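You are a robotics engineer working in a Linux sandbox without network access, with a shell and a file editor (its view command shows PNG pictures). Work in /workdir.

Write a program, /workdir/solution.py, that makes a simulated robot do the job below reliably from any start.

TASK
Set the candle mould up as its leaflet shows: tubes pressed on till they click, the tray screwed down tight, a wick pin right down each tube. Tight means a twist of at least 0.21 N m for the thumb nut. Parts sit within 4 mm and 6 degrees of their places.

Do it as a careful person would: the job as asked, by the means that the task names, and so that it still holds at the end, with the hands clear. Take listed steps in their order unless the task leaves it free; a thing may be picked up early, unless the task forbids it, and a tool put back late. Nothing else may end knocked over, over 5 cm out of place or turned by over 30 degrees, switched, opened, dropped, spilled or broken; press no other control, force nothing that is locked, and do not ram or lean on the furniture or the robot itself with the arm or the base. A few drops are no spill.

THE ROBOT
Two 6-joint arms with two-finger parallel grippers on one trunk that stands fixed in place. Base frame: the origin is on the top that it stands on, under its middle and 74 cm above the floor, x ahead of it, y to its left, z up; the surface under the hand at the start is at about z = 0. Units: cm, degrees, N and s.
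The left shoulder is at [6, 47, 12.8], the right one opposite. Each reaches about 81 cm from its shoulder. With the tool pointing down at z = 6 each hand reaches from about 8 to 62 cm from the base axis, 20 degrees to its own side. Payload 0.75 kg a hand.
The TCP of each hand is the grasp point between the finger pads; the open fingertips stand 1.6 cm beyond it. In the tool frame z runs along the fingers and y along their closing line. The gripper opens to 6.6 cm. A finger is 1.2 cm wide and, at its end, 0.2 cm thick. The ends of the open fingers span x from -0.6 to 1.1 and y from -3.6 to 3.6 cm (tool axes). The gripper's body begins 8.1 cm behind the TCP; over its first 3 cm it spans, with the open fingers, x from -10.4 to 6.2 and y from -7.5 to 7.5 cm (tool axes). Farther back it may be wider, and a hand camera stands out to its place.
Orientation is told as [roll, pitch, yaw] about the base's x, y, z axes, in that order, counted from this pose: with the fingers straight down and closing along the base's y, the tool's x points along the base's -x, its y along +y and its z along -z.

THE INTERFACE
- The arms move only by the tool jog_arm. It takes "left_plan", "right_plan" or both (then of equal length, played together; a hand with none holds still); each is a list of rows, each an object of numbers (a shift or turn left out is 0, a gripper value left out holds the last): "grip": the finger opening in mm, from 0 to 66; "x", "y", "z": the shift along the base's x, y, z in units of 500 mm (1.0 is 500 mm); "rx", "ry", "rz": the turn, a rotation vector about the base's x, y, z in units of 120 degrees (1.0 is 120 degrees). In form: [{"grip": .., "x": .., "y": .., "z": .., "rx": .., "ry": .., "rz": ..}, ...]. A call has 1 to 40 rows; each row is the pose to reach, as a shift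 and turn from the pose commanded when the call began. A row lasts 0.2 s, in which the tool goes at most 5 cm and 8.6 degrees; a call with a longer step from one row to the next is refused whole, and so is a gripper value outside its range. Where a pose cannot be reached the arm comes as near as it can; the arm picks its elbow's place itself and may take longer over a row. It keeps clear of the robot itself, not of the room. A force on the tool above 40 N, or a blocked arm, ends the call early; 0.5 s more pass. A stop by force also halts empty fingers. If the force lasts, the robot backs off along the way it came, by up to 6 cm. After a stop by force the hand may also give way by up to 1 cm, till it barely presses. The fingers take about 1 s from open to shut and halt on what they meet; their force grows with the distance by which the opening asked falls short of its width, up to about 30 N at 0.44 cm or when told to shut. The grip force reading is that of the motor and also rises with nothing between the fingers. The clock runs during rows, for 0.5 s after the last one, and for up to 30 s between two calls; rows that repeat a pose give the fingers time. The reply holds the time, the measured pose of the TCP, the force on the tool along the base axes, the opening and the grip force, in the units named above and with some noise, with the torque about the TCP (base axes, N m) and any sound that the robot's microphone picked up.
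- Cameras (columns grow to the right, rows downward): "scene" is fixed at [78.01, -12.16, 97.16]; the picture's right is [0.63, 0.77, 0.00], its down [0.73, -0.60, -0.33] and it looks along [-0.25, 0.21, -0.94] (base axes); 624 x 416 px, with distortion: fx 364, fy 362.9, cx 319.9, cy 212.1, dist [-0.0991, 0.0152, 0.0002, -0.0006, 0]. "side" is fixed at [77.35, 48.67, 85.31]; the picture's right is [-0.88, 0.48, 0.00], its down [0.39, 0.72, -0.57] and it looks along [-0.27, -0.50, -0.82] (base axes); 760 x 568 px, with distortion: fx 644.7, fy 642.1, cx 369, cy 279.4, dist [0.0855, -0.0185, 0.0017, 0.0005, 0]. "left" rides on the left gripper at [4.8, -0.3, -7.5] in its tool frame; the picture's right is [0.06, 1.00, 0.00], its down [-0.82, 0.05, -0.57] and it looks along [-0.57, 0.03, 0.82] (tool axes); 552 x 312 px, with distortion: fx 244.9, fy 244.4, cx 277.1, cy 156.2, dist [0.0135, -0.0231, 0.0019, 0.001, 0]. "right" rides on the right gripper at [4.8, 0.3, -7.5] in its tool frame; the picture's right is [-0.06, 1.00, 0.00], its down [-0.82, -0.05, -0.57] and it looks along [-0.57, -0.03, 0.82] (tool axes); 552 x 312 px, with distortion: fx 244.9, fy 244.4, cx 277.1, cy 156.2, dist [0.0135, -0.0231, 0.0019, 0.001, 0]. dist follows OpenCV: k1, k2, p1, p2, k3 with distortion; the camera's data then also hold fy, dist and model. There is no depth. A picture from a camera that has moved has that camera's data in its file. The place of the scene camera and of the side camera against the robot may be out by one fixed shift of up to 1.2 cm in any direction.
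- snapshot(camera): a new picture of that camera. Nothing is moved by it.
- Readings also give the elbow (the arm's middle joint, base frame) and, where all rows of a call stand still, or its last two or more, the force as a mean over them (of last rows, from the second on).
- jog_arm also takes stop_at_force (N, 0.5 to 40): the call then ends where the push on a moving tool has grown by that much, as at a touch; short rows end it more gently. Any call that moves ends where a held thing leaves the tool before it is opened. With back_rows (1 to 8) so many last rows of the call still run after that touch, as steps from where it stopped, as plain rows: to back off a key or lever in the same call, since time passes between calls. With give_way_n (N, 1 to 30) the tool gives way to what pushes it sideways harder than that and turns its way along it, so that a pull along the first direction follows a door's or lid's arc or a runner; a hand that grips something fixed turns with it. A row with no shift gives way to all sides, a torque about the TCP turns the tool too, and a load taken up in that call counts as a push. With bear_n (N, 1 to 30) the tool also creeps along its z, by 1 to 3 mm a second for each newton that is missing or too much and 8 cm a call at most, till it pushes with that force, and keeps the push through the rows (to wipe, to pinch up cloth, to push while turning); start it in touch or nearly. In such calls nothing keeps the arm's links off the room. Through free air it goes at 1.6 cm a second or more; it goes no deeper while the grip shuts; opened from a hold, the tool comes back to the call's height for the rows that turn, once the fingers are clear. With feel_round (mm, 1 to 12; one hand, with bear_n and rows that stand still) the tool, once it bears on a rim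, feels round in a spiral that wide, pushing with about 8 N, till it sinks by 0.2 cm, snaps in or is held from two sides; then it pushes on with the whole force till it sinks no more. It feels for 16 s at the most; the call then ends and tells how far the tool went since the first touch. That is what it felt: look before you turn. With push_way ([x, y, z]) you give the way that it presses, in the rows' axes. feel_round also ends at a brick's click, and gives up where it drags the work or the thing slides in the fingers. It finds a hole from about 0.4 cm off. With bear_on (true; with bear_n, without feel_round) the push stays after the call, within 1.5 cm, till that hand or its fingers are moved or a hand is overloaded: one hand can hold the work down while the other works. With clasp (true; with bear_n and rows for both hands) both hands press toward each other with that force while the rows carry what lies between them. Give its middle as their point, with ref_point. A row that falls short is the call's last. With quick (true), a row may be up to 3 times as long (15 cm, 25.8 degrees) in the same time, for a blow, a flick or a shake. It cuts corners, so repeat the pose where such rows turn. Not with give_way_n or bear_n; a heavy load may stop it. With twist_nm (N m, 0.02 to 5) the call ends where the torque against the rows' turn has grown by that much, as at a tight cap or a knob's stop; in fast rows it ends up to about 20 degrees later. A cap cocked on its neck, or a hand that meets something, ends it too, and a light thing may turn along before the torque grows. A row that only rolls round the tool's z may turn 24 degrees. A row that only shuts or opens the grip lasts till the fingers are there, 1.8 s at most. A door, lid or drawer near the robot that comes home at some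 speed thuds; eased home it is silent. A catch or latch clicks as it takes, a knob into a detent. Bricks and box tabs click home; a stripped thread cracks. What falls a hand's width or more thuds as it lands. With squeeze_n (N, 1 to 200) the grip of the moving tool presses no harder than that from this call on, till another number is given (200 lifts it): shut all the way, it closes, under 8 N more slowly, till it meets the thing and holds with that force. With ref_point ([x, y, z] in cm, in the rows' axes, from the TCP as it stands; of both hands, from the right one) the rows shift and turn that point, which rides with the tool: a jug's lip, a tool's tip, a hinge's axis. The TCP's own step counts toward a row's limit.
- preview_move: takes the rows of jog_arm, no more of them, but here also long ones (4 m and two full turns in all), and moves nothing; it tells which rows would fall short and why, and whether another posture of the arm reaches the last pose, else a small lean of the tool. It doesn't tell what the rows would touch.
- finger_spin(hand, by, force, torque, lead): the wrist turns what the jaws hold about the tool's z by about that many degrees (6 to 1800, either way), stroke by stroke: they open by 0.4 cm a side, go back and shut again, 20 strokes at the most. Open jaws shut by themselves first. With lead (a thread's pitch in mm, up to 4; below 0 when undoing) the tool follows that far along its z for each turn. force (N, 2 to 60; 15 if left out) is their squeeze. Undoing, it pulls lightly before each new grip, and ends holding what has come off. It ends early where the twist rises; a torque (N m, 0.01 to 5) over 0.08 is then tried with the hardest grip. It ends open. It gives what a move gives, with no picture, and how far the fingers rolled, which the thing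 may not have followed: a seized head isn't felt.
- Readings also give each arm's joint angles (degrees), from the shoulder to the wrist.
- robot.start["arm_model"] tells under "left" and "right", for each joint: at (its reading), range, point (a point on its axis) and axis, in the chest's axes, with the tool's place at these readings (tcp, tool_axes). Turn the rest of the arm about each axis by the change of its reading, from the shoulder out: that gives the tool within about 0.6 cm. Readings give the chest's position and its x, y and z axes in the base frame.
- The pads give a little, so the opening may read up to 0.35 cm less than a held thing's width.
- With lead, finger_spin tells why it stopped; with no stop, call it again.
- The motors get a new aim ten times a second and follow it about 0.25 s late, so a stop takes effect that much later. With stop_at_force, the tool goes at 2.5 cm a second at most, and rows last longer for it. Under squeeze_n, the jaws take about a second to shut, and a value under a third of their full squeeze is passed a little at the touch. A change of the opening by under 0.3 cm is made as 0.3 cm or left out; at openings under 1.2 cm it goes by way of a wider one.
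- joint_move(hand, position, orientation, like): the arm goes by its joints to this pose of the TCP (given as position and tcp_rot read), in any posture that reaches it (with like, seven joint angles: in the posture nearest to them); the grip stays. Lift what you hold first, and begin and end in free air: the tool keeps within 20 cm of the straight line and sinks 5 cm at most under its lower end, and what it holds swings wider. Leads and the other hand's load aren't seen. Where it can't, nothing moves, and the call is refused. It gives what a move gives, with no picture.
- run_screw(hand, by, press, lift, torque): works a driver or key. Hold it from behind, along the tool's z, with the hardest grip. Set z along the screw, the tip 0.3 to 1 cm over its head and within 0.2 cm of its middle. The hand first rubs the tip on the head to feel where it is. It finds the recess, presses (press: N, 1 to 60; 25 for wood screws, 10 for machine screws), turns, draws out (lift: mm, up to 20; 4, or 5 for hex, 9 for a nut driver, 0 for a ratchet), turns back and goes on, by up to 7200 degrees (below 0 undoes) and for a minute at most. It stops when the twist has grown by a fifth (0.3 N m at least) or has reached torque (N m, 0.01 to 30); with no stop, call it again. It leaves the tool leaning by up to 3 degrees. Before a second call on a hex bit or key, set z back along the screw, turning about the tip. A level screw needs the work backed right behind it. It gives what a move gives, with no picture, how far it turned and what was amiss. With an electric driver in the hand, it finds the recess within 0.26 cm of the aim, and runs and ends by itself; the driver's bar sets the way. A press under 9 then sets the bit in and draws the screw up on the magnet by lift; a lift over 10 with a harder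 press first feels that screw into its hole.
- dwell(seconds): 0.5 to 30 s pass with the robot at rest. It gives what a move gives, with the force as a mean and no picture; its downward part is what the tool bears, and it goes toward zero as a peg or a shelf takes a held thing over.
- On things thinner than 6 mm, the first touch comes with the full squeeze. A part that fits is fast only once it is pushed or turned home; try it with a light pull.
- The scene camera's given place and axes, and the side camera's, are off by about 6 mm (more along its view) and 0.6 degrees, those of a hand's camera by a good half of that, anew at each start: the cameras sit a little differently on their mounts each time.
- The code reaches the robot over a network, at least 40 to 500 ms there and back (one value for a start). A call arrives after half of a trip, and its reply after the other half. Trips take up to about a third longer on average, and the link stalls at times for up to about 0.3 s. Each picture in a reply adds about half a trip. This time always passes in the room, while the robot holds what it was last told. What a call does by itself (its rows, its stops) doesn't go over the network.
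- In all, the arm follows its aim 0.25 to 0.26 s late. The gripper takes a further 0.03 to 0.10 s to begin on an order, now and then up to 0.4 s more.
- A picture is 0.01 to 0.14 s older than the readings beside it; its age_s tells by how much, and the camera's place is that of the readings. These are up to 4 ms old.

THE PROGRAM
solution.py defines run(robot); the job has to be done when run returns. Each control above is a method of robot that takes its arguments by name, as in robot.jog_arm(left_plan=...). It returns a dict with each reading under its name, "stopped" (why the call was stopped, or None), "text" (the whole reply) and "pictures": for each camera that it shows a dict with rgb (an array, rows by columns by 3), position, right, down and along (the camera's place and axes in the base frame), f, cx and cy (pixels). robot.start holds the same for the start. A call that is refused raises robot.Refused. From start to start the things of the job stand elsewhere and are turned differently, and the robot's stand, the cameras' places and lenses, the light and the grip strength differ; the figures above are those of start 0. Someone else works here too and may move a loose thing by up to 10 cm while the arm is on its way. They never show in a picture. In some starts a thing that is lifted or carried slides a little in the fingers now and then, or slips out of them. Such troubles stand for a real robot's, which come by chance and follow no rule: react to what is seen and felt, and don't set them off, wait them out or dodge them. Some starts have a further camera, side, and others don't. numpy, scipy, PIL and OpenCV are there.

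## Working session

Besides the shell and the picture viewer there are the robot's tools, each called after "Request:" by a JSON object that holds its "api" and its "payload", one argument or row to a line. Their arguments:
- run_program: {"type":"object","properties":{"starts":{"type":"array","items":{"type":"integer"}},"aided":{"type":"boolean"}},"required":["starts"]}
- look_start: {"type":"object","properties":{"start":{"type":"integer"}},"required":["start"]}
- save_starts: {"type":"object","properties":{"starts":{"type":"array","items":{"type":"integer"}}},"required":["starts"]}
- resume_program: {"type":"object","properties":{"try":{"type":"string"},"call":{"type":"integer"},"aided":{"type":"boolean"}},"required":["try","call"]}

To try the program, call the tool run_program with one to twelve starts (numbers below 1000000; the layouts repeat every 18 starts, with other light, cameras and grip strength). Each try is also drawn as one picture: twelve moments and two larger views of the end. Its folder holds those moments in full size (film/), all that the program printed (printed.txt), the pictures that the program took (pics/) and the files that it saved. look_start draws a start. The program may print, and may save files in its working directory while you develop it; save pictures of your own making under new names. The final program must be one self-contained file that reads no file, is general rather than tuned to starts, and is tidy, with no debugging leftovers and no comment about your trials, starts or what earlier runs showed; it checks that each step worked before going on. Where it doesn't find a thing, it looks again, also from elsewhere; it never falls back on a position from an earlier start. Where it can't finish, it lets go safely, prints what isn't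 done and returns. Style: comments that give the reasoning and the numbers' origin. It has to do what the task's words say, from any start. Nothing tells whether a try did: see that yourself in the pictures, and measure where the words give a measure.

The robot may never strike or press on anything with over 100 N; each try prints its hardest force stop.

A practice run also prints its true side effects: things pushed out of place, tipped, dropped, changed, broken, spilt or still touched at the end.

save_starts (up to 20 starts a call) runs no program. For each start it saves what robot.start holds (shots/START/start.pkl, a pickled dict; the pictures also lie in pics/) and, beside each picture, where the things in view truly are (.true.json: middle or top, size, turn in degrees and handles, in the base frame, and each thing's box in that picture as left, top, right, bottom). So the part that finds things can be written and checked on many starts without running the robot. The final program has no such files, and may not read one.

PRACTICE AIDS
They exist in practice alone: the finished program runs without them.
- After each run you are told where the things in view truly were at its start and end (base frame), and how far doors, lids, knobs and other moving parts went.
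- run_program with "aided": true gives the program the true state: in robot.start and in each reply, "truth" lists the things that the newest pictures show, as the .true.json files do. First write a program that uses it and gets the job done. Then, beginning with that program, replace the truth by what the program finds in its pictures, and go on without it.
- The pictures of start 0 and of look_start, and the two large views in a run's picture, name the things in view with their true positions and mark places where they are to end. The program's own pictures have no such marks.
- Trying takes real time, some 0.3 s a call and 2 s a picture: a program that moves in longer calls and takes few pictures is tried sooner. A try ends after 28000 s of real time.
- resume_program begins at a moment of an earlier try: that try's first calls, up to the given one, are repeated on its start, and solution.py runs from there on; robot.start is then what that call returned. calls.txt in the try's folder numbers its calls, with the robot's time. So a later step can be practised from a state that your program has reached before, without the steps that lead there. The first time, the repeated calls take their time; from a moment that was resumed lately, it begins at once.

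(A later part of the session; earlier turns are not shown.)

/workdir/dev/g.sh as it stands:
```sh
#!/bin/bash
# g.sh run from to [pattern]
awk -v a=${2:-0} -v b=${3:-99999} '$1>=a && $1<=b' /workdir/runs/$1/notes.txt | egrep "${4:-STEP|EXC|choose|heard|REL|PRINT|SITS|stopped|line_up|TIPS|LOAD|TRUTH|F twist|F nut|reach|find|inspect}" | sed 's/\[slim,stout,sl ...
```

Request:
{"api": "run_program", "payload": {
  "starts": [82,94,73,80,86,60],
  "aided": false
}}

```text
start 82: the program ran to its end; ended at 2788 s after 1372 calls; force stops 0; side effects: none; picture: runs/046_start82/film.png
truly, at the start (base frame, cm): candle mould foot middle [44.7, -0.6, 6.6], turned 87.0 degrees; pouring tray middle [58.9, -0.6, 0.8], turned 85.0 degrees; wick pin middle [49.3, 21.9, 6.9], turned 84.0 degrees; wick pin middle [49.8, 26.3, 6.9], turned 84.0 degrees; wick pin middle [50.3, 30.6, 6.9], turned 84.0 degrees; wick pin middle [50.8, 35.0, 6.9], turned 84.0 degrees; slim mould tube middle [57.5, -32.6, 5.7], turned 97.0 degrees; stout mould tube middle [53.9, -28.4, 3.0], turned -101.0 degrees; stout mould tube middle [31.9, -37.5, 2.1], turned 14.0 degrees; slim mould tube middle [43.9, -21.8, 2.3], turned 92.0 degrees; thumb nut middle [62.6, 19.7, 1.2], turned -122.0 degrees; thumb nut middle [44.2, 36.3, 0.8], turned -118.0 degrees; candle mould leaflet middle [24.5, 4.4, 13.3], turned 100.0 degrees; tube board middle [52.5, -28.7, 1.3], turned 97.0 degrees; wick pin board middle [54.5, 27.9, 2.7], turned 84.0 degrees
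truly, at the end (base frame, cm): candle mould foot middle [43.6, -0.3, 6.6], turned 91.0 degrees; pouring tray middle [43.5, -0.4, 11.9], turned 91.0 degrees; wick pin middle [43.3, 7.5, 7.7], turned 59.0 degrees; wick pin middle [43.5, 2.5, 7.7], turned 45.0 degrees; wick pin middle [43.6, -3.2, 7.7], turned 62.0 degrees; wick pin middle [43.8, -8.2, 7.7], turned 78.0 degrees; slim mould tube middle [43.5, 7.5, 6.4], turned -134.0 degrees; stout mould tube middle [43.6, 2.5, 6.4], turned -55.0 degrees; stout mould tube middle [43.7, -3.1, 6.4], turned -130.0 degrees; slim mould tube middle [43.8, -8.1, 6.4], turned -74.0 degrees; thumb nut middle [44.0, -13.3, 12.2], turned 173.0 degrees; thumb nut middle [43.3, 12.7, 12.2], turned 84.0 degrees
Trouble: the tube doesn't go into its place
Trouble: the tube doesn't go into its place
LEFT [] time 2788 real 3549

start 94: the program ran to its end; ended at 907 s after 401 calls; force stops 0; side effects: none; picture: runs/046_start94/film.png
truly, at the start (base frame, cm): candle mould foot middle [45.3, 5.4, 6.6], turned 83.0 degrees; pouring tray middle [61.4, 8.3, 0.8], turned 88.0 degrees; wick pin middle [50.7, 29.3, 6.9], turned 86.0 degrees; wick pin middle [51.0, 33.7, 6.9], turned 86.0 degrees; wick pin middle [51.3, 38.1, 6.9], turned 86.0 degrees; wick pin middle [51.6, 42.5, 6.9], turned 86.0 degrees; slim mould tube middle [60.5, -22.6, 2.3], turned 61.0 degrees; stout mould tube middle [57.7, -17.2, 5.7], turned 104.0 degrees; stout mould tube middle [45.1, -24.1, 2.8], turned 124.0 degrees; slim mould tube middle [49.3, -10.3, 1.4], turned -76.0 degrees; thumb nut middle [44.3, 43.4, 0.8], turned 14.0 degrees; thumb nut middle [43.7, 34.5, 0.8], turned 162.0 degrees; candle mould leaflet middle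 [26.5, 10.7, 13.3], turned 92.0 degrees; tube board middle [54.4, -22.6, 1.3], turned 104.0 degrees; wick pin board middle [55.7, 35.5, 2.7], turned 86.0 degrees
truly, at the end (base frame, cm): candle mould foot middle [45.2, 5.3, 6.6], turned 83.0 degrees; pouring tray middle [45.3, 5.2, 11.9], turned 83.0 degrees; wick pin middle [50.7, 29.3, 6.9], turned 86.0 degrees; wick pin middle [51.1, 33.7, 6.9], turned 86.0 degrees; wick pin middle [51.4, 38.1, 6.9], turned 86.0 degrees; wick pin middle [51.7, 42.5, 6.9], turned 86.0 degrees; slim mould tube middle [44.2, -2.4, 6.4], turned 117.0 degrees; stout mould tube middle [45.5, 8.1, 6.4], turned 113.0 degrees; stout mould tube middle [44.9, 2.5, 6.4], turned -70.0 degrees; slim mould tube middle [46.2, 13.0, 6.4], turned 17.0 degrees; thumb nut middle [29.4, 39.3, 1.5], turned -170.0 degrees; thumb nut middle [43.7, 34.5, 0.8], turned 162.0 degrees; candle mould leaflet middle [26.5, 10.7, 13.3], turned 92.0 degrees; wick pin board middle [55.7, 35.5, 2.7], turned 86.0 degrees; tube board middle [54.4, -22.6, 1.3], turned 104.0 degrees
Trouble: the tube slipped out of the fingers
Traceback (most recent call last):
  File "solution.py", line 2609, in full
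    try: left = job.work(); print('LEFT', left, 'time %.0f real %.0f' % (robot.time, time.time() - robot.t0))
                ~~~~~~~~^^
  File "solution.py", line 2384, in work
    step()
    ~~~~^^
  File "solution.py", line 2605, in go
    try: step()
         ~~~~^^
  File "solution.py", line 2205, in fit_nut
    cameras = self.enter(plan.arm, plan.goal, slot)
  File "solution.py", line 2047, in enter
    self.look_at_load(arm, cameras, 0.1 if attempt == 1 else 1)
    ~~~~~~~~~~~~~~~~~^^^^^^^^^^^^^^^^^^^^^^^^^^^^^^^^^^^^^^^^^^
  File "solution.py", line 2582, in lal
    th = arm.load; before = th.state
                            ^^^^^^^^
AttributeError: 'NoneType' object has no attribute 'state'

start 73: the program ran to its end; ended at 2663 s after 1090 calls; force stops 0; side effects: none; picture: runs/046_start73/film.png
truly, at the start (base frame, cm): candle mould foot middle [44.1, 5.7, 6.6], turned 87.0 degrees; pouring tray middle [61.6, 6.2, 0.8], turned 90.0 degrees; wick pin middle [46.2, 27.0, 6.9], turned 86.0 degrees; wick pin middle [46.5, 31.4, 6.9], turned 86.0 degrees; wick pin middle [46.8, 35.8, 6.9], turned 86.0 degrees; wick pin middle [47.1, 40.2, 6.9], turned 86.0 degrees; slim mould tube middle [56.5, -25.0, 2.3], turned 62.0 degrees; stout mould tube middle [69.6, -21.2, 2.1], turned 167.0 degrees; stout mould tube middle [48.8, -31.4, 2.9], turned -46.0 degrees; slim mould tube middle [48.9, -12.0, 1.4], turned 74.0 degrees; thumb nut middle [50.7, 26.4, 1.7], turned 50.0 degrees; thumb nut middle [60.4, 37.5, 1.2], turned -39.0 degrees; candle mould leaflet middle [22.6, 10.7, 13.3], turned 98.0 degrees; wick pin board middle [51.2, 33.2, 2.7], turned 86.0 degrees; tube board middle [51.1, -23.9, 1.3], turned 82.0 degrees
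truly, at the end (base frame, cm): candle mould foot middle [44.0, 5.6, 6.6], turned 87.0 degrees; pouring tray middle [44.0, 5.6, 11.9], turned 86.0 degrees; wick pin middle [43.4, -2.1, 7.7], turned -19.0 degrees; wick pin middle [43.7, 2.9, 7.7], turned 44.0 degrees; wick pin middle [44.1, 8.4, 7.7], turned -17.0 degrees; wick pin middle [44.5, 13.4, 7.7], turned -2.0 degrees; slim mould tube middle [43.5, -2.1, 6.4], turned -78.0 degrees; stout mould tube middle [43.8, 2.8, 6.4], turned 8.0 degrees; stout mould tube middle [44.1, 8.4, 6.4], turned -124.0 degrees; slim mould tube middle [44.4, 13.4, 6.4], turned 88.0 degrees; thumb nut middle [44.7, 18.6, 12.2], turned 97.0 degrees; thumb nut middle [43.2, -7.3, 12.2], turned -114.0 degrees; wick pin board middle [51.1, 33.1, 2.7], turned 86.0 degrees
LEFT [] time 2663 real 3386

start 80: the program ran to its end; ended at 5453 s after 2878 calls; force stops 10, the hardest at 40 N; side effects: none; picture: runs/046_start80/film.png
truly, at the start (base frame, cm): candle mould foot middle [54.7, 1.1, 6.6], turned 90.0 degrees; pouring tray middle [64.8, -0.6, 0.8], turned 94.0 degrees; wick pin middle [55.1, 23.1, 6.9], turned 80.0 degrees; wick pin middle [55.9, 27.4, 6.9], turned 80.0 degrees; wick pin middle [56.6, 31.7, 6.9], turned 80.0 degrees; wick pin middle [57.4, 36.1, 6.9], turned 80.0 degrees; slim mould tube middle [59.1, -33.1, 2.3], turned -19.0 degrees; stout mould tube middle [61.8, -23.1, 5.7], turned 101.0 degrees; stout mould tube middle [47.5, -27.8, 2.6], turned 127.0 degrees; slim mould tube middle [49.1, -22.0, 2.3], turned -86.0 degrees; thumb nut middle [48.6, 34.9, 0.8], turned -118.0 degrees; thumb nut middle [51.6, 28.5, 1.2], turned 85.0 degrees; candle mould leaflet middle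 [27.7, 0.4, 13.3], turned 102.0 degrees; tube board middle [58.2, -28.3, 1.3], turned 101.0 degrees
truly, at the end (base frame, cm): candle mould foot middle [54.7, 1.1, 6.6], turned 91.0 degrees; pouring tray middle [54.7, 1.0, 11.9], turned 91.0 degrees; wick pin middle [54.8, -6.8, 7.7], turned 30.0 degrees; wick pin middle [54.6, -1.7, 7.7], turned -15.0 degrees; wick pin middle [54.6, 8.8, 7.7], turned -14.0 degrees; wick pin middle [54.7, 3.8, 7.7], turned -2.0 degrees; slim mould tube middle [54.8, -6.7, 6.4], turned -105.0 degrees; stout mould tube middle [54.7, 3.9, 6.4], turned 118.0 degrees; stout mould tube middle [54.8, -1.7, 6.4], turned -1.0 degrees; slim mould tube middle [54.7, 8.9, 6.4], turned 17.0 degrees; thumb nut middle [54.6, 14.1, 12.2], turned 124.0 degrees; thumb nut middle [54.9, -11.9, 12.2], turned -180.0 degrees
Trouble: the pin doesn't go into its place
Trouble: out of the left arm's reach
Trouble: the left hand met something
Trouble: out of the left arm's reach
Trouble: something holds the pin back
Trouble: out of the left arm's reach
Trouble: the pin doesn't go into its place
Trouble: out of the left arm's reach
Trouble: the pin doesn't go into its place
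Trouble: out of the left arm's reach
Trouble: the left hand met something
Trouble: out of the left arm's reach
Trouble: the pin can't be put in place as it is held
Trouble: out of the left arm's reach
Trouble: out of the left arm's reach
Trouble: out of the left arm's reach
Trouble: out of the left arm's reach
LEFT [] time 5453 real 6877

start 86: the program ran to its end; ended at 4372 s after 1925 calls; force stops 0; side effects: none; picture: runs/046_start86/film.png
truly, at the start (base frame, cm): candle mould foot middle [44.4, 6.8, 6.6], turned -91.0 degrees; pouring tray middle [62.6, 6.7, 0.8], turned -106.0 degrees; wick pin middle [46.6, 26.1, 6.9], turned 88.0 degrees; wick pin middle [46.8, 30.5, 6.9], turned 88.0 degrees; wick pin middle [46.9, 34.9, 6.9], turned 88.0 degrees; wick pin middle [47.1, 39.3, 6.9], turned 88.0 degrees; slim mould tube middle [70.7, -37.0, 1.4], turned -44.0 degrees; stout mould tube middle [59.7, -5.0, 2.4], turned -102.0 degrees; stout mould tube middle [35.0, -28.0, 2.1], turned 4.0 degrees; slim mould tube middle [45.1, -18.2, 2.3], turned -123.0 degrees; thumb nut middle [50.9, 26.3, 1.7], turned 149.0 degrees; thumb nut middle [55.7, 40.5, 1.7], turned 118.0 degrees; candle mould leaflet middle [22.7, 0.3, 13.3], turned 106.0 degrees; wick pin board middle [51.4, 32.5, 2.7], turned 88.0 degrees; tube board middle [53.9, -21.0, 1.3], turned 85.0 degrees
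truly, at the end (base frame, cm): candle mould foot middle [44.3, 6.9, 6.6], turned -91.0 degrees; pouring tray middle [44.2, 7.0, 11.9], turned -91.0 degrees; wick pin middle [45.2, 3.9, 11.9], turned 154.0 degrees; wick pin middle [44.4, -0.8, 8.3], turned -45.0 degrees; wick pin middle [44.2, 4.2, 7.7], turned 23.0 degrees; wick pin middle [44.4, 9.8, 7.7], turned -9.0 degrees; slim mould tube middle [44.5, 14.7, 6.4], turned -78.0 degrees; stout mould tube middle [44.4, 9.7, 6.4], turned 94.0 degrees; stout mould tube middle [44.3, 4.1, 6.4], turned 177.0 degrees; slim mould tube middle [44.2, -0.9, 6.4], turned -31.0 degrees; thumb nut middle [44.1, -6.1, 12.2], turned -133.0 degrees; thumb nut middle [44.6, 19.9, 12.2], turned 134.0 degrees; wick pin board middle [51.4, 32.4, 2.7], turned 88.0 degrees
Trouble: the tray doesn't lie on the tubes
Trouble: the pin slipped out of the fingers
Trouble: the pin isn't right down
Trouble: the pin isn't right down
Trouble: no pin is to be seen where a hand can take it
Trouble: no pin is to be seen where a hand can take it
Trouble: no pin is to be seen where a hand can take it
Trouble: no pin is to be seen where a hand can take it
Trouble: no pin is to be seen where a hand can take it
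Trouble: no pin is to be seen where a hand can take it
LEFT ['not all wick pins are in'] time 4372 real 5317

start 60: the program ran to its end; ended at 3622 s after 869 calls; force stops 0; side effects: none; picture: runs/046_start60/film.png
truly, at the start (base frame, cm): candle mould foot middle [44.8, 6.0, 6.6], turned 83.0 degrees; pouring tray middle [56.2, 2.7, 0.8], turned 95.0 degrees; wick pin middle [48.8, 27.1, 6.9], turned 87.0 degrees; wick pin middle [49.0, 31.5, 6.9], turned 87.0 degrees; wick pin middle [49.2, 35.9, 6.9], turned 87.0 degrees; wick pin middle [49.4, 40.2, 6.9], turned 87.0 degrees; slim mould tube middle [64.2, -41.9, 1.4], turned 93.0 degrees; stout mould tube middle [71.4, -15.8, 2.1], turned 180.0 degrees; stout mould tube middle [49.1, -29.1, 5.7], turned 95.0 degrees; slim mould tube middle [54.2, -21.5, 2.3], turned -135.0 degrees; thumb nut middle [57.9, 42.9, 1.3], turned -26.0 degrees; thumb nut middle [44.2, 27.5, 1.0], turned 37.0 degrees; candle mould leaflet middle [24.2, 4.9, 13.3], turned 94.0 degrees; wick pin board middle [53.7, 33.4, 2.7], turned 87.0 degrees; tube board middle [53.2, -24.2, 1.3], turned 95.0 degrees
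truly, at the end (base frame, cm): candle mould foot middle [44.8, 6.0, 6.6], turned 83.0 degrees; pouring tray middle [56.2, 2.7, 0.8], turned 95.0 degrees; wick pin middle [48.8, 27.1, 6.9], turned 87.0 degrees; wick pin middle [49.0, 31.5, 6.9], turned 87.0 degrees; wick pin middle [49.2, 35.9, 6.9], turned 87.0 degrees; wick pin middle [49.4, 40.2, 6.9], turned 87.0 degrees; slim mould tube middle [43.8, -1.7, 6.4], turned -85.0 degrees; stout mould tube middle [69.0, -9.7, 2.1], turned 9.0 degrees; stout mould tube middle [45.1, 8.8, 6.4], turned 119.0 degrees; slim mould tube middle [45.8, 13.8, 6.4], turned -115.0 degrees; thumb nut middle [57.9, 42.9, 1.3], turned -26.0 degrees; thumb nut middle [44.2, 27.5, 1.0], turned 37.0 degrees; wick pin board middle [53.7, 33.4, 2.7], turned 87.0 degrees
Trouble: no tube is to be seen where a hand can take it
Trouble: no tube is to be seen where a hand can take it
Trouble: no tube is to be seen where a hand can take it
Trouble: no tube is to be seen where a hand can take it
Trouble: no tube is to be seen where a hand can take it
Trouble: no tube is to be seen where a hand can take it
Trouble: no tube is to be seen where a hand can take it
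LEFT ['not all tubes are on', "the tray isn't on", 'not both nuts are on', 'not all wick pins are in'] time 3622 real 4542
```

```bash
cd /workdir; echo == 94; tail -45 runs/046_start94/notes.txt | grep -v 'look s' | cut -c1-180 | head -30; echo == 60; W=200 dev/g.sh 046_start60 0 330 "STEP|> take|PRINT|inspect|put_down|find \[s|choose \[" | head -70
```

```text
== 94
 375 > hunt [nut,nut,nut] [55.5 35.6 -0. ] 
 379   travel left [  0.3  18.8  67.3  33.1  81.3 105. ] -> None (2.7s)
 380   look left foot 0.84 tray 0.87 pinB 0.92
 380   find [nut,nut,nut] [38. 74. 18. 54.] -> ['[44.03 43.48  0.81]/178', '[43.47 34.57  0.82]/178', None] (8.2s)
 380   choose [nut,nut,nut] [@[-13.1   0.   13. ],@[13.1  0.  13. ]] -> Plan(2.8 left nut take 2.6 [43.61 43.72  1.91]/12 give 0.0 [46.6  18.69 14.14]/10) goal @[13.1  0.  13. ] (2
 380 > take Plan(2.8 left nut take 2.6 [43.61 43.72  1.91]/12 give 0.0 [46.6  18.69 14.14]/10) goal @[13.1  0.  13. ]
 382   travel left [  1.    0.3 118.1   6.6  51.3 147.3] -> None (14.0s)
 383   look left pinB 0.93
 383   inspect left nut -> nut (0.7s)
 385   look left pinB 0.83 nut 0.82
 385   settle left [43.07 44.03  5.29]/9 0.30 -> 0.13 (0.0s)
 386   settle left [43.56 43.78  2.64]/9 0.15 -> 0.04 (0.0s)
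 387   settle left [43.7  43.71  1.86]/9 0.15 -> 0.05 (0.0s)
 388   grip left 0 -> open 2.81 6.55 (1.0s)
 390   look left pinB 0.97
 390    LOAD nut slid 1 moved [ 0.03 -0.03  0.01] [-0.97 -0.53 -0.17] open 2.81 t 879
 390 > bring left [46.77 18.27 13.02]/180
 392   < jog_arm {} heard: thud | stopped in row 7 (left hand): the held thing left the tool; the commanded pose is now the measured one
 395   travel right [-10. -25.  90.   0.  80.   0.] -> None (8.4s)
 397   travel left [ 32.8  20.1  71.8   5.1  78.8 145.3] -> None (2.1s)
 397 > watch left .. [[46.57 18.69 14.19]/11,[45.96 19.81 21.07]/11] left
 400   travel right [ 61.7  28.   61.5  -8.1  36.7 152.1] -> None (4.8s)
 401   look right foot 0.88 tray 0.68 pinB 0.88
 401 EXC Traceback (most recent call last):
  File "solution.py", line 2609, in full
    try: left = job.work(); print('LEFT', left, 'time %.0f real %.0f' % (robot.time, time.time() - robot.t0))
                ~~~~~~~~^^
  File "solution.py", line 2384, in work
    step()
    ~~~~^^
== 60
 0 STEP the parts aren't found
 28 STEP not all tubes are on
 28 choose [] [@[-7.9 0. 6.4],@[-2.8 0. 6.4],@[2.8 0. 6.4],@[7.9 0. 6.4]] True -> None (0.0s)
 28 choose [] -> None (0.0s)
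 34 find [ 35. 71. -42. -6.] -> ['[ 53.89 -21.06 2.37]/90', '[ 71.06 -15.27 2.11]/89', None, '[ 48.77 -28.63 5.74]/180', None, None] (21.9s)
 34 choose [@[-7.9 0. 6.4],@[-2.8 0. 6.4],@[2.8 0. 6.4],@[7.9 0. 6.4]] True -> Plan(7.2 right slim take 0.7 [ 52.16 -18.96 3.52]/25 give 5.3 [45.32 13.15 9.12]/65) goal @[7.9 0. 6.4] (20.1s)
 34 choose -> Plan(7.2 right slim take 0.7 [ 52.16 -18.96 3.52]/25 give 5.3 [45.32 13.15 9.12]/65) goal @[7.9 0. 6.4] (31.6s)
 34 > take Plan(7.2 right slim take 0.7 [ 52.16 -18.96 3.52]/25 give 5.3 [45.32 13.15 9.12]/65) goal @[7.9 0. 6.4]
 37 inspect right slim -> slim (1.5s)
 75 STEP a tube hasn't clicked
 109 STEP not all tubes are on
 109 choose [slim] [@[-7.9 0. 6.4],@[-2.8 0. 6.4],@[2.8 0. 6.4]] True -> None (0.0s)
 109 choose [slim] -> None (0.0s)
 115 find [slim,stout,slim,stout] [ 35. 71. -42. -6.] -> [None, '[ 48.92 -28.69 5.72]/180', None, None] (6.4s)
 115 choose -> Plan(3.3 right stout take 1.0 [ 48.79 -28.92 8.75]/55 give 1.0 [44.83 9.02 9.44]/55) goal @[2.8 0. 6.4] (3.3s)
 115 > take Plan(3.3 right stout take 1.0 [ 48.79 -28.92 8.75]/55 give 1.0 [44.83 9.02 9.44]/55) goal @[2.8 0. 6.4]
 119 inspect right stout -> stout (1.4s)
 156 STEP not all tubes are on
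 156 choose [slim,stout] [@[-7.9 0. 6.4],@[-2.8 0. 6.4]] True -> None (0.0s)
 156 choose [slim,stout] -> None (0.0s)
 162 find [slim,slim,stout] [ 35. 71. -42. -6.] -> [None, None, None] (5.8s)
 162 choose [@[-7.9 0. 6.4],@[-2.8 0. 6.4]] True -> Plan(18.2 right stout take 17.1 [ 70.75 -19.43 3.05]/52 give 0.1 [44.39 2.68 10.71]/45) goal @[-2.8 0. 6.4] (2.1s)
 162 choose -> Plan(18.2 right stout take 17.1 [ 70.75 -19.43 3.05]/52 give 0.1 [44.39 2.68 10.71]/45) goal @[-2.8 0. 6.4] (2.6s)
 162 > take Plan(18.2 right stout take 17.1 [ 70.75 -19.43 3.05]/52 give 0.1 [44.39 2.68 10.71]/45) goal @[-2.8 0. 6.4]
 165 inspect right stout -> None (1.1s)
 165 choose [slim,stout] [@[-7.9 0. 6.4],@[-2.8 0. 6.4]] True -> None (0.0s)
 165 choose [slim,stout] -> None (0.0s)
 165 choose [@[-7.9 0. 6.4],@[-2.8 0. 6.4]] True -> None (0.0s)
 165 choose -> None (0.0s)
 171 find [stout,slim,slim,stout] [ 53. 89. -33. 3.] -> ['[68.84 -9.15 2.06]/89', None, None, None] (7.0s)
 171 choose [@[-7.9 0. 6.4],@[-2.8 0. 6.4]] True -> None (2.7s)
 171 choose -> None (3.4s)
 174 find [slim,slim,stout] [ 35. 71. -33. 3.] -> [None, None, None] (5.6s)
 174 choose [@[-7.9 0. 6.4],@[-2.8 0. 6.4]] True -> None (2.7s)
 174 choose -> None (3.4s)
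 177 find [slim,slim,stout] [ 53. 89. -51. -15.] -> [None, None, None] (6.0s)
 177 choose [@[-7.9 0. 6.4],@[-2.8 0. 6.4]] True -> None (2.6s)
 177 choose -> None (3.3s)
 180 find [slim,slim,stout] [ 53. 89. -15. 21.] -> [None, None, None] (10.7s)
 180 choose [@[-7.9 0. 6.4],@[-2.8 0. 6.4]] True -> None (4.7s)
 180 choose -> None (6.3s)
 183 find [slim,slim,stout] [ 35. 71. -51. -15.] -> [None, None, None] (10.6s)
 183 choose [@[-7.9 0. 6.4],@[-2.8 0. 6.4]] True -> None (3.2s)
 183 choose -> None (4.4s)
 186 find [slim,slim,stout] [ 35. 71. -15. 21.] -> [None, None, None] (9.8s)
 186 choose [@[-7.9 0. 6.4],@[-2.8 0. 6.4]] True -> None (2.8s)
 186 choose -> None (3.5s)
 189 find [slim,slim,stout] [ 17. 53. -33. 3.] -> [None, None, None] (5.5s)
 189 choose [@[-7.9 0. 6.4],@[-2.8 0. 6.4]] True -> None (2.8s)
 189 choose -> None (3.5s)
 192 find [slim,slim,stout] [ 53. 89. -69. -33.] -> [None, None, None] (6.4s)
 192 choose [@[-7.9 0. 6.4],@[-2.8 0. 6.4]] True -> None (2.7s)
 192 choose -> None (3.7s)
 195 find [slim,slim,stout] [53. 89. 3. 39.] -> [None, None, None] (6.8s)
 195 choose [@[-7.9 0. 6.4],@[-2.8 0. 6.4]] True -> None (5.3s)
 195 choose -> None (6.5s)
 198 find [slim,slim,stout] [ 17. 53. -51. -15.] -> [None, None, None] (7.8s)
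 198 choose [@[-7.9 0. 6.4],@[-2.8 0. 6.4]] True -> None (2.2s)
 198 choose -> None (2.9s)
 201 find [slim,slim,stout] [ 17. 53. -15. 21.] -> [None, None, None] (5.5s)
 201 choose [@[-7.9 0. 6.4],@[-2.8 0. 6.4]] True -> None (2.8s)
 201 choose -> None (3.5s)
 204 find [slim,slim,stout] [ 35. 71. -69. -33.] -> [None, None, None] (6.0s)
 204 choose [@[-7.9 0. 6.4],@[-2.8 0. 6.4]] True -> None (4.5s)
 204 choose -> None (5.2s)
 207 find [slim,slim,stout] [35. 71. 3. 39.] -> [None, None, None] (7.1s)
 207 choose [@[-7.9 0. 6.4],@[-2.8 0. 6.4]] True -> None (3.2s)
 207 choose -> None (3.9s)
 210 find [slim,slim,stout] [ 17. 53. -69. -33.] -> [None, None, None] (6.4s)
 210 choose [@[-7.9 0. 6.4],@[-2.8 0. 6.4]] True -> None (2.7s)
```

```bash
cd /workdir && wc -l src/*.py && grep -n "suppress\|except " src/*.py
```

```text
   176 src/a_geom.py
   254 src/b_shapes.py
   452 src/c_vision.py
   454 src/d_arm.py
   149 src/e_find.py
   128 src/f_bench.py
   236 src/g_plan.py
   236 src/h_hand.py
   315 src/i_job.py
  2400 total
src/d_arm.py:179:        except self.robot.Refused as refusal:
src/d_arm.py:257:        the joints' lag, except near its ends; it tries the direct way, then higher ones."""
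src/d_arm.py:331:        with contextlib.suppress(Trouble):
src/f_bench.py:69:            with contextlib.suppress(Trouble):
src/f_bench.py:81:                with contextlib.suppress(Trouble):
src/h_hand.py:146:            except Trouble:
src/h_hand.py:231:        with contextlib.suppress(Trouble):  # even if it isn't seen, it is best let go near the table
src/i_job.py:260:                except Trouble as trouble:
src/i_job.py:303:            except Trouble as trouble:
src/i_job.py:308:            with contextlib.suppress(Trouble):
```

```bash
cd /workdir && cat src/f_bench.py
```

```text
# ---------------------------------------------------------------------------------------------
# Keeping track of the things of the job.
# ---------------------------------------------------------------------------------------------
def square(middle, half):
    return middle[0] - half, middle[0] + half, middle[1] - half, middle[1] + half


class Bench(Rig):
    def __init__(self, robot):
        super().__init__(robot)
        self.leaflet, self.foot, self.tray = (self.add(*part) for part in (
            ("leaflet", leaflet_shape()), ("foot", foot_shape()), ("tray", tray_shape())))
        self.tube_board = self.add("tube board", tube_board_shape())
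        self.pin_board = self.add("pin board", pin_board_shape())
        # One more than there are of each kind, so that a mistaken one doesn't crowd out a true one.
        self.tubes = [self.add("tube", tube_shape(kind), kind) for kind in ("slim", "stout") * 3]
        self.nuts = [self.add("nut", nut_shape()) for _ in range(3)]
        self.pins = [self.add("pin", pin_shape()) for _ in range(4)]
        self.fixed = [name for name in self.cameras if name not in self.arms]
        self.surveyed = False

    def landmarks(self):
        """Large things that rest on the table; the arms are corrected by them."""
        return [thing for thing in (self.foot, self.tray, self.tube_board, self.pin_board)
                if thing.found and thing.parent not in self.arms.values()]

    def jolt(self, by):
        """The mould stands loose, and a touch may have shifted it by so many cm."""
        self.foot.loosen(doubt((by, by, 0), (0, 0, 5 * by)))

    def look(self, name, *things, least=0.3):
        """Take a picture; fit the landmarks to it, and then these things one by one."""
        view = self.view(name)
        view.verdict = fit(self.belief, view, [t for t in self.landmarks() if t not in things])
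        for thing in things:
            view.verdict.update(fit(self.belief, view, [thing], least))
        return view

    def review(self, name):
        """Look, and seek anew the landmarks that aren't where they were."""
        view = self.look(name)
        for thing, support in view.verdict.items():
            if support is not None and support < 0.3 and not thing.parent and Trace(view, thing).weight > 30:
                self.seek_nearby(thing, [view])
        return view

    def seek_nearby(self, thing, views):
        """Someone may have moved it by 10 cm. If it doesn't show, it is left where it was."""
        saved, thing.found = self.belief.save(), False
        views = views + [self.look(name) for name in self.fixed if views[0].camera is not self.cameras[name]]
        find(self, views, [thing], square(thing.place, 12), 0.4)
        if not thing.found:
            self.belief.restore(saved)
            thing.found = True

    def park(self, *arms):
        for arm in arms or self.arms.values():
            if np.abs(arm.true - PARKED).max() > 5:
                self.travel(arm, PARKED, grip=None if arm.load else OPEN)

    def go(self, arm, goal, **options):
        """Travel, with the other arm parked first if it is in the way."""
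        other = self.other(arm)
        if goal is None:
            raise Trouble("out of the %s arm's reach" % arm.side)
        if between(arm.balls(goal, arm.parts()), other.balls(other.true, other.parts())).min() > 6:
            with contextlib.suppress(Trouble):
                self.travel(arm, goal, **options)
                return
        self.park(other)
        self.travel(arm, goal, **options)

    def overlook(self, point, distances=(32, 38), slopes=(90, 75, 60, 45), arm=None):
        """Bring a hand camera over a point, and tell what it sees; None if neither gets there."""
        points = point + grid((-10, 0, 10), (-10, 0, 10), [0])
        arms = [arm] if arm else sorted(self.arms.values(), key=lambda a: norm(a.kin.shoulder - point))
        for arm in [arm for arm in arms if not arm.load]:
            for q in self.vantages(arm, points, distances, slopes, None, lambda sight: 3 + 3 * sight[2])[:2]:
                with contextlib.suppress(Trouble):
                    self.go(arm, q, grip=OPEN)
                    return self.review(arm.side)
        return None

    def hunt(self, pool, near, enough):
        """Look over the table, outward from `near`, for things of one name till `enough` gives a
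        result. What was known of the loose ones in sight is dropped: they roll, or someone moves them."""
        wide = [self.review(name) for name in self.fixed]
        spots = [p for p in near * (1, 1, 0) + grid(np.arange(-4, 5) * 18, np.arange(-7, 8) * 18, [2])
                 if TABLE[0] < p[0] < TABLE[1] and TABLE[2] < p[1] < TABLE[3]]
        stale = [thing for thing in pool if thing.found and not thing.parent]
        for spot in sorted(spots, key=lambda p: norm(p - near)):
            view = self.overlook(spot)
            if view:
                for thing in [thing for thing in stale if np.abs(thing.place - spot)[:2].max() < 15]:
                    thing.found = False
                    stale.remove(thing)
                missing = [thing for thing in pool if not thing.found]
                find(self, [view] + wide, missing, square(spot, 18), 0.33)
                result = enough()
                if result:
                    return result
        raise Trouble("no %s is to be seen where a hand can take it" % pool[0].name)

    def survey(self):
        """Find the large things from above before anything moves, then let each hand's camera
        see the foot from two sides, which shows how its joints read wrong."""
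        start = [self.view(name, picture) for name, picture in self.robot.start["pictures"].items()]
        wide = [view for view in start if view.camera is self.cameras["scene"]]
        large = [self.leaflet, self.foot, self.tube_board, self.pin_board, self.tray]
        for _ in range(2):  # the second time, the arms are out of the picture
            for thing in large:
                if not thing.found:
                    find(self, wide, [thing], TABLE, 0.35)
            self.park()
            wide = [self.look(name) for name in self.fixed]
        for thing in large[1:]:
            if not thing.found:
                near = self.foot.place if self.foot.found else np.array([np.mean(TABLE[:2]), 0, 0])
                self.hunt([thing], near, lambda: thing.found)
        for pin, hole in zip(self.pins, PIN_HOLES):
            pin.put(self.pin_board.pose @ pose(None, (*hole, BOARD_TOP)), doubt(0.05, 1), self.pin_board)
        for arm in self.arms.values():
            for distances, slopes in (((36,), (90, 75, 60)), ((24,), (50, 35))):
                self.overlook(self.foot.place + 2 * UP, distances, slopes, arm)
            self.park(arm)
        self.surveyed = True
```

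```bash
cd /workdir && cat src/g_plan.py
```

```text
# ---------------------------------------------------------------------------------------------
# Choosing how to take a thing: the grip has to suit both where it lies and where it is to go.
# ---------------------------------------------------------------------------------------------
PAD_MIDDLE = 0.3  # the pads' middle along the tool's x
HOVER = 7.0  # from this far off the hand takes a last look
SPINS = [pose(rot_z(a)) for a in range(0, 360, 15)]
FLIP = pose(rot_x(180))
# How far a thing is lifted off its place, and from how far over its goal it is lowered.
RISES = {"tube": (6, 4), "tray": (4, 6.5), "nut": (4, 4), "pin": (10.5, 10.5)}
DETOUR = 6  # what it costs to set a thing down and take it anew

# `pose` is the tool in the held thing's frame; `tip` is how the thing tips as the pads close on it.
Grip = collections.namedtuple("Grip", "cost pose width tip", defaults=[np.eye(4)])
Stance = collections.namedtuple("Stance", "cost pose way")  # the tool there; its way to and fro
Plan = collections.namedtuple("Plan", "cost arm thing grip take give goal")


class Place:
    """Where a thing is to go: a pose in the frame of a base, or else on the table."""

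    def __init__(self, base, at, kind=None):
        self.base, self.at, self.kind = base, at, kind
        self.thing, self.fast = None, False  # what is in it, and whether that is clicked or tight

    @property
    def pose(self):
        return self.base.pose @ self.at if self.base else self.at

    def fill(self, thing):
        self.thing = thing
        thing.put(self.pose, doubt(0.05, 3 / thing.radius), self.base)


def grip_at(point, tilt, roll, depth, azimuth=0):
    """The tool in a thing's frame, with this point of it between the pads, `depth` beyond the TCP."""
    return pose(leaning(azimuth, tilt, roll), point) @ pose(None, (-PAD_MIDDLE, 0, -depth))


def low_grip(x, y, floor, tilt, roll, azimuth=0):
    """A grip whose fingertips stay 3 mm above the height `floor`, on which the thing rests."""
    return grip_at((x, y, floor + 0.3 + 0.7 * math.cos(tilt * DEG) + 0.55 * math.sin(tilt * DEG)),
                   tilt, roll, 0.9, azimuth)


def width(thing):
    return 2 * {"tube": TUBE_RADIUS.get(thing.kind), "nut": NUT_RADIUS, "pin": PIN_HEAD_RADIUS,
                "tray": TRAY_WIDTH / 2}[thing.name]


LEANS = list(itertools.product(range(0, 71, 10), (0, 180)))  # the hand's tilt and roll


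def tube_grips(tube, poor):
    """Pressing is the harder for the wrist, the more it is tilted."""
    holds = [(z, 1.15) for z in (3.7, 2.5, 0.5, -1.5)] + [(3.7, 0.5)] if poor else [(2.5, 0.5), (0.5, 0.5)]
    return [Grip((tilt / 60) ** 2 + abs(2.5 - z) / 3 + (roll == 0) / 2,
                 grip_at((0, 0, z), tilt, roll, depth), width(tube))
            for tilt in range(25, 76 + 10 * poor, 10) for roll in (0, 180) for z, depth in holds]


def tray_grips(tray, poor):
    """Across both walls or by one, but not where a fingertip would catch in a large hole. At the
    end of its reach the hand has to lean away from a side wall, and so tips the tray up."""
    holds = [(x, y, 0) for x in ((6.5, 9) if poor else (0, 5.2, 7.5)) for y in (0, -2.62, 2.62)]
    holds += [(10, y, 90 * way) for y in ((-1.4, 1.4) if poor else (0,)) for way in (-1, 1)]
    level = [Grip((tilt / 50) ** 2 + (x / 4) ** 2 + (y != 0 or azimuth != 0) / 2,
                  low_grip(-x, y, TRAY_FLOOR, tilt + 5 * poor, roll, azimuth),
                  TRAY_WALL if y or azimuth else width(tray))
             for tilt, roll in LEANS for x, y, azimuth in holds]
    tipping = [Grip((tilt / 50) ** 2 + (x / 4) ** 2 + tip / 5, low_grip(-x, y, 0.35, tilt, roll), TRAY_WALL,
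                    pose(rot_x(-tip * np.sign(y)), (0, y, 0)) @ pose(None, (0, -y, 0)))
               for tilt, roll in LEANS * poor for x in (7, 8.8) for y in (-2.62, 2.62) for tip in (12, 22)]
    return level + tipping


def nut_grips(nut, poor):
    sides = (np.eye(4), FLIP)[:1 + upside_down(nut)]
    return [Grip((tilt / 30) ** 2 + (side is FLIP), side @ low_grip(0, 0, -NUT_HEIGHT / 2, tilt, roll),
                 width(nut)) for tilt, roll in LEANS * (not poor) for side in sides]


def pin_grips(pin, poor):
    """The own camera sees a pin's tip past its head, and within the picture, only at some tilts.
    A pin that lies has to be taken with the very fingertips, or they would meet the table."""
    holds = [(0.5, 1.3), (0.5, 1.45), (1.0, 1.35)] if poor else [(1.0, 0.9)]
    return [Grip((tilt / 60) ** 2 + 1.5 * (tilt in (20, 30) if roll else tilt > 10),
                 grip_at((0, 0, PIN_LENGTH - below), tilt, roll, depth), width(pin))
            for tilt, roll in LEANS + [(80, 180)] * poor for below, depth in holds]


def grips(thing, poor):
    """The good ways to hold it, and if asked also the poor ones. A grip's tilt is the one that it
    will have on the mould."""
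    ways = {"tube": tube_grips, "tray": tray_grips, "nut": nut_grips, "pin": pin_grips}[thing.name]
    return ways(thing, False) + (ways(thing, True) if poor else [])


def likenesses(thing, m, flips=False):
    """The poses in which the thing looks just as it does in this one."""
    if thing.name == "tray":
        return [m, m @ SPINS[12]]
    if abs(m[2, 2]) < 0.99:  # let one of them have the hand straight above
        m = m @ pose(rot_z(heading(-m[2, :2])))
    ends = (np.eye(4), FLIP)[:1 + (flips and thing.name == "tube")]
    return [m @ end @ spin for end in ends for spin in SPINS]


class Planner(Bench):
    def crowding(self, arm, poses, parts, but):
        """What it costs to be so near to things. The farther a part of the arm is from the
        fingertips, the more room it needs; from the wrist on, it is 8 mm at the very least."""
        joints = [arm.reach(m, 0) for m in poses]
        if any(q is None for q in joints):
            return np.inf
        balls = np.array([arm.balls(q, parts) for q in joints])
        need = 0.25 + 0.1 * np.linalg.norm(balls[0, :, :3] - poses[0][:3, 3], axis=1)
        soft = [thing for thing in self.tubes + self.nuts if thing.parent is None]
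        gaps = self.gaps(arm, balls, but, alone=True, soft=soft)
        tight = (2 - gaps / need).clip(0) ** 2
        return np.inf if (gaps < 0.8 * (need > 2)).any() else tight.max() + 0.05 * tight.sum() / len(poses)

    def blind(self, arm, m):
        """Whether a post of the mould would stand close in front of the hand's camera. Then only the
        other camera sees the load, and its distance from that one may be 4 mm out."""
        eye = self.cameras[arm.side].state[:3, 3]
        near, far = apply(inverse(self.foot.pose) @ m, [eye, 0.35 * eye])
        return self.foot.shape.hides(far[None], near, 0.3)[0]

    def stance(self, arm, poses, opening, rise, bound=np.inf, but=()):
        """The cheapest of these tool poses from which the hand can also go up by `rise`. What has
        failed twice is tried at another angle, and what goes on failing, elsewhere or by the other arm."""
        options, parts, best = [], hand_balls(min(OPEN, opening)), Stance(bound, None, None)
        for m in poses:
            q = arm.reach(m) if m[2, 2] < 0.1 and abs(m[2, 1]) < 0.75 else None
            above = None if q is None else arm.reach(shifted(m, rise * UP))
            if above is not None:
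                near = [angle for far, angle in (apart(m, other) for other in arm.tried) if far < 3]
                stale = 4 * max(0, sum(angle < 22 for angle in near) - 1) + 4 * max(0, len(near) - 2) ** 2
                options.append((max(arm.strain(q), arm.strain(above)) + 4 * m[2, 1] ** 2 + stale, m))
        for cost, m in sorted(options, key=lambda option: option[0]):
            if cost < best.cost:
                cost += self.crowding(arm, [m], parts, but) + 2 * DETOUR * self.blind(arm, m)
            for extra, way in enumerate((-m[:3, 2], unit(UP - m[:3, 2]), UP)):
                if cost + extra / 3 < best.cost:
                    path = [shifted(m, way * d) for d in (1.5, 3, 5, HOVER)]
                    total = cost + extra / 3 + self.crowding(arm, path, parts, but)
                    best = Stance(total, m, way) if total < best.cost else best
        return best

    def extend(self, plans, m, giving, bound=np.inf, every=False):
        """Add to each plan a stance for taking or giving its thing in pose m. Tells the plans that
        cost less than `bound`, the cheapest first; unless `every`, only that one counts."""
        if not plans:
            return []
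        longer, thing, field = [], plans[0].thing, "give" if giving else "take"
        poses, gone = likenesses(thing, m, flips=not giving), [thing] * (not np.allclose(m, thing.pose))
        for plan in plans:
            if plan.cost < bound:
                tool = plan.grip.pose if giving else plan.grip.tip @ plan.grip.pose
                opening, rise = plan.grip.width + (1 if giving else 1.6), RISES[thing.name][giving]
                tools = [m @ tool for m in poses]
                stance = self.stance(plan.arm, tools, opening, rise, bound - plan.cost, gone)
                if stance.pose is not None:
                    longer.append(plan._replace(cost=plan.cost + stance.cost, **{field: stance}))
                    bound = bound if every else longer[-1].cost
        return sorted(longer, key=lambda plan: plan.cost)

    def endings(self, blanks, goals):
        """The ways to give a thing at the goals. Those far from the thing's side of the table
        come first: a filled place is in the hand's way."""
        thing = blanks[0].thing
        shoulder = min((arm.kin.shoulder for arm in self.arms.values()), key=lambda s: norm(s - thing.place))
        order = sorted(goals, key=lambda goal: -norm(goal.pose[:3, 3] - shoulder))
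        plans = [plan._replace(cost=plan.cost + 13 * skipped * (thing.name != "nut"), goal=goal)
                 for skipped, goal in enumerate(order) if goal.kind == thing.kind
                 for plan in self.extend(blanks, goal.pose, True, every=True)]
        plans.sort(key=lambda plan: plan.cost)
        # Once the mould is built up, its tray may be the only place that both hands reach.
        relays = [self.tray.pose @ pose(None, (x, 0, TRAY_FLOOR + NUT_HEIGHT / 2))
                  for x in np.arange(-5.4, 5.5, 1.8) if thing in self.nuts]
        plans += [plan._replace(cost=plan.cost + DETOUR + onward.cost, goal=Place(None, spot))
                  for spot in relays for onward in self.extend(plans, spot, False)[:1]
                  for plan in self.extend(blanks, spot, True, every=True)]
        return sorted(plans, key=lambda plan: plan.cost)

    def bare_places(self, thing):
        """Places on the table where there is room for the thing. Not all that lies about is known,
        nor the table's edge; so as far as the scene camera can see, it has to show bare wood there."""
        places = grid(np.arange(27, 67, 3), np.arange(-51, 52, 3), [0])
        room = np.min([other.shape.distance(apply(inverse(other.pose), places + UP)) for other in self.things
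                       if other.found and other is not thing], 0)
        places = places[(room > (8 if thing in self.pins else width(thing) / 2 + 1.6))
                        & (ground(self, self.nuts[0], places) == 0)]
        view, patches = self.samples["scene"], places[:, None] + grid(*[np.linspace(-3.5, 3.5, 6)] * 2, [0])
        view.hiders = self.hiders()
        shown = view.shows(patches.reshape(-1, 3)).reshape(patches.shape[:2])
        wood = shown & (view.painted("wood", view.project(patches)) > 0.4)
        return places[wood.sum(1) > np.maximum(0.9 * shown.sum(1), 16)]

    def spots(self, thing):
        """Poses in which a small thing can be set down on the table. A nut is turned over in two
        quarter turns, by way of its rim; the fingers need room under a pin. A tube may also stand
        in the tray, which is still on the table then."""
        if thing is self.tray:
            return []
        m = {"tube": pose(None, TUBE_LENGTH / 2 * UP), "nut": pose(None, NUT_HEIGHT / 2 * UP),
             "pin": pose(rot_y(90), (-PIN_LENGTH / 2, 0, 1.3))}[thing.name]
        m = pose(rot_y(90), NUT_RADIUS * UP) if upside_down(thing) else m
        places = list(self.random.permutation(self.bare_places(thing)))
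        if thing in self.tubes:
            places += [apply(self.tray.pose, (x, 0, TRAY_FLOOR)) for x in np.linspace(-7, 7, 5)]
        return [pose(rot_z(self.random.uniform(0, 360)), place) @ m for place in places]

    def choose(self, pool, goals, poor=False):
        """The best plan for any loose thing of the pool, or None. Its goal is one of the given
        ones, or else a place on the table from which the thing is to be taken anew."""
        loose = [thing for thing in pool if thing.found and thing.parent in (None, self.pin_board)]
        blanks = {thing: [Plan(grip.cost, arm, thing, grip, None, None, None)
                          for arm in self.arms.values() for grip in grips(thing, poor)]
                  for thing in loose if any(goal.kind == thing.kind for goal in goals)}
        endings = {thing: self.endings(plans, goals) for thing, plans in blanks.items()}
        best = Plan(np.inf, *[None] * 6)
        for thing, plans in endings.items():
            best = (self.extend(plans, thing.pose, False, best.cost) or [best])[0]
        for thing, plans in endings.items():
            spare = best.cost - DETOUR - (plans[0].cost if plans else np.inf)
            beginnings = self.extend(blanks[thing], thing.pose, False, spare, every=True) if spare > 0 else []
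            for spot in self.spots(thing) if beginnings else ():
                for first in self.extend(beginnings, spot, True, best.cost - DETOUR - plans[0].cost)[:1]:
                    for second in self.extend(plans, spot, False, best.cost - DETOUR - first.cost)[:1]:
                        best = first._replace(cost=first.cost + second.cost + DETOUR, goal=Place(None, spot))
        if not poor and (not best.arm or max(best.take.cost, best.give.cost) > 6):
            return self.choose(pool, goals, True)
        return best if best.arm else None
```

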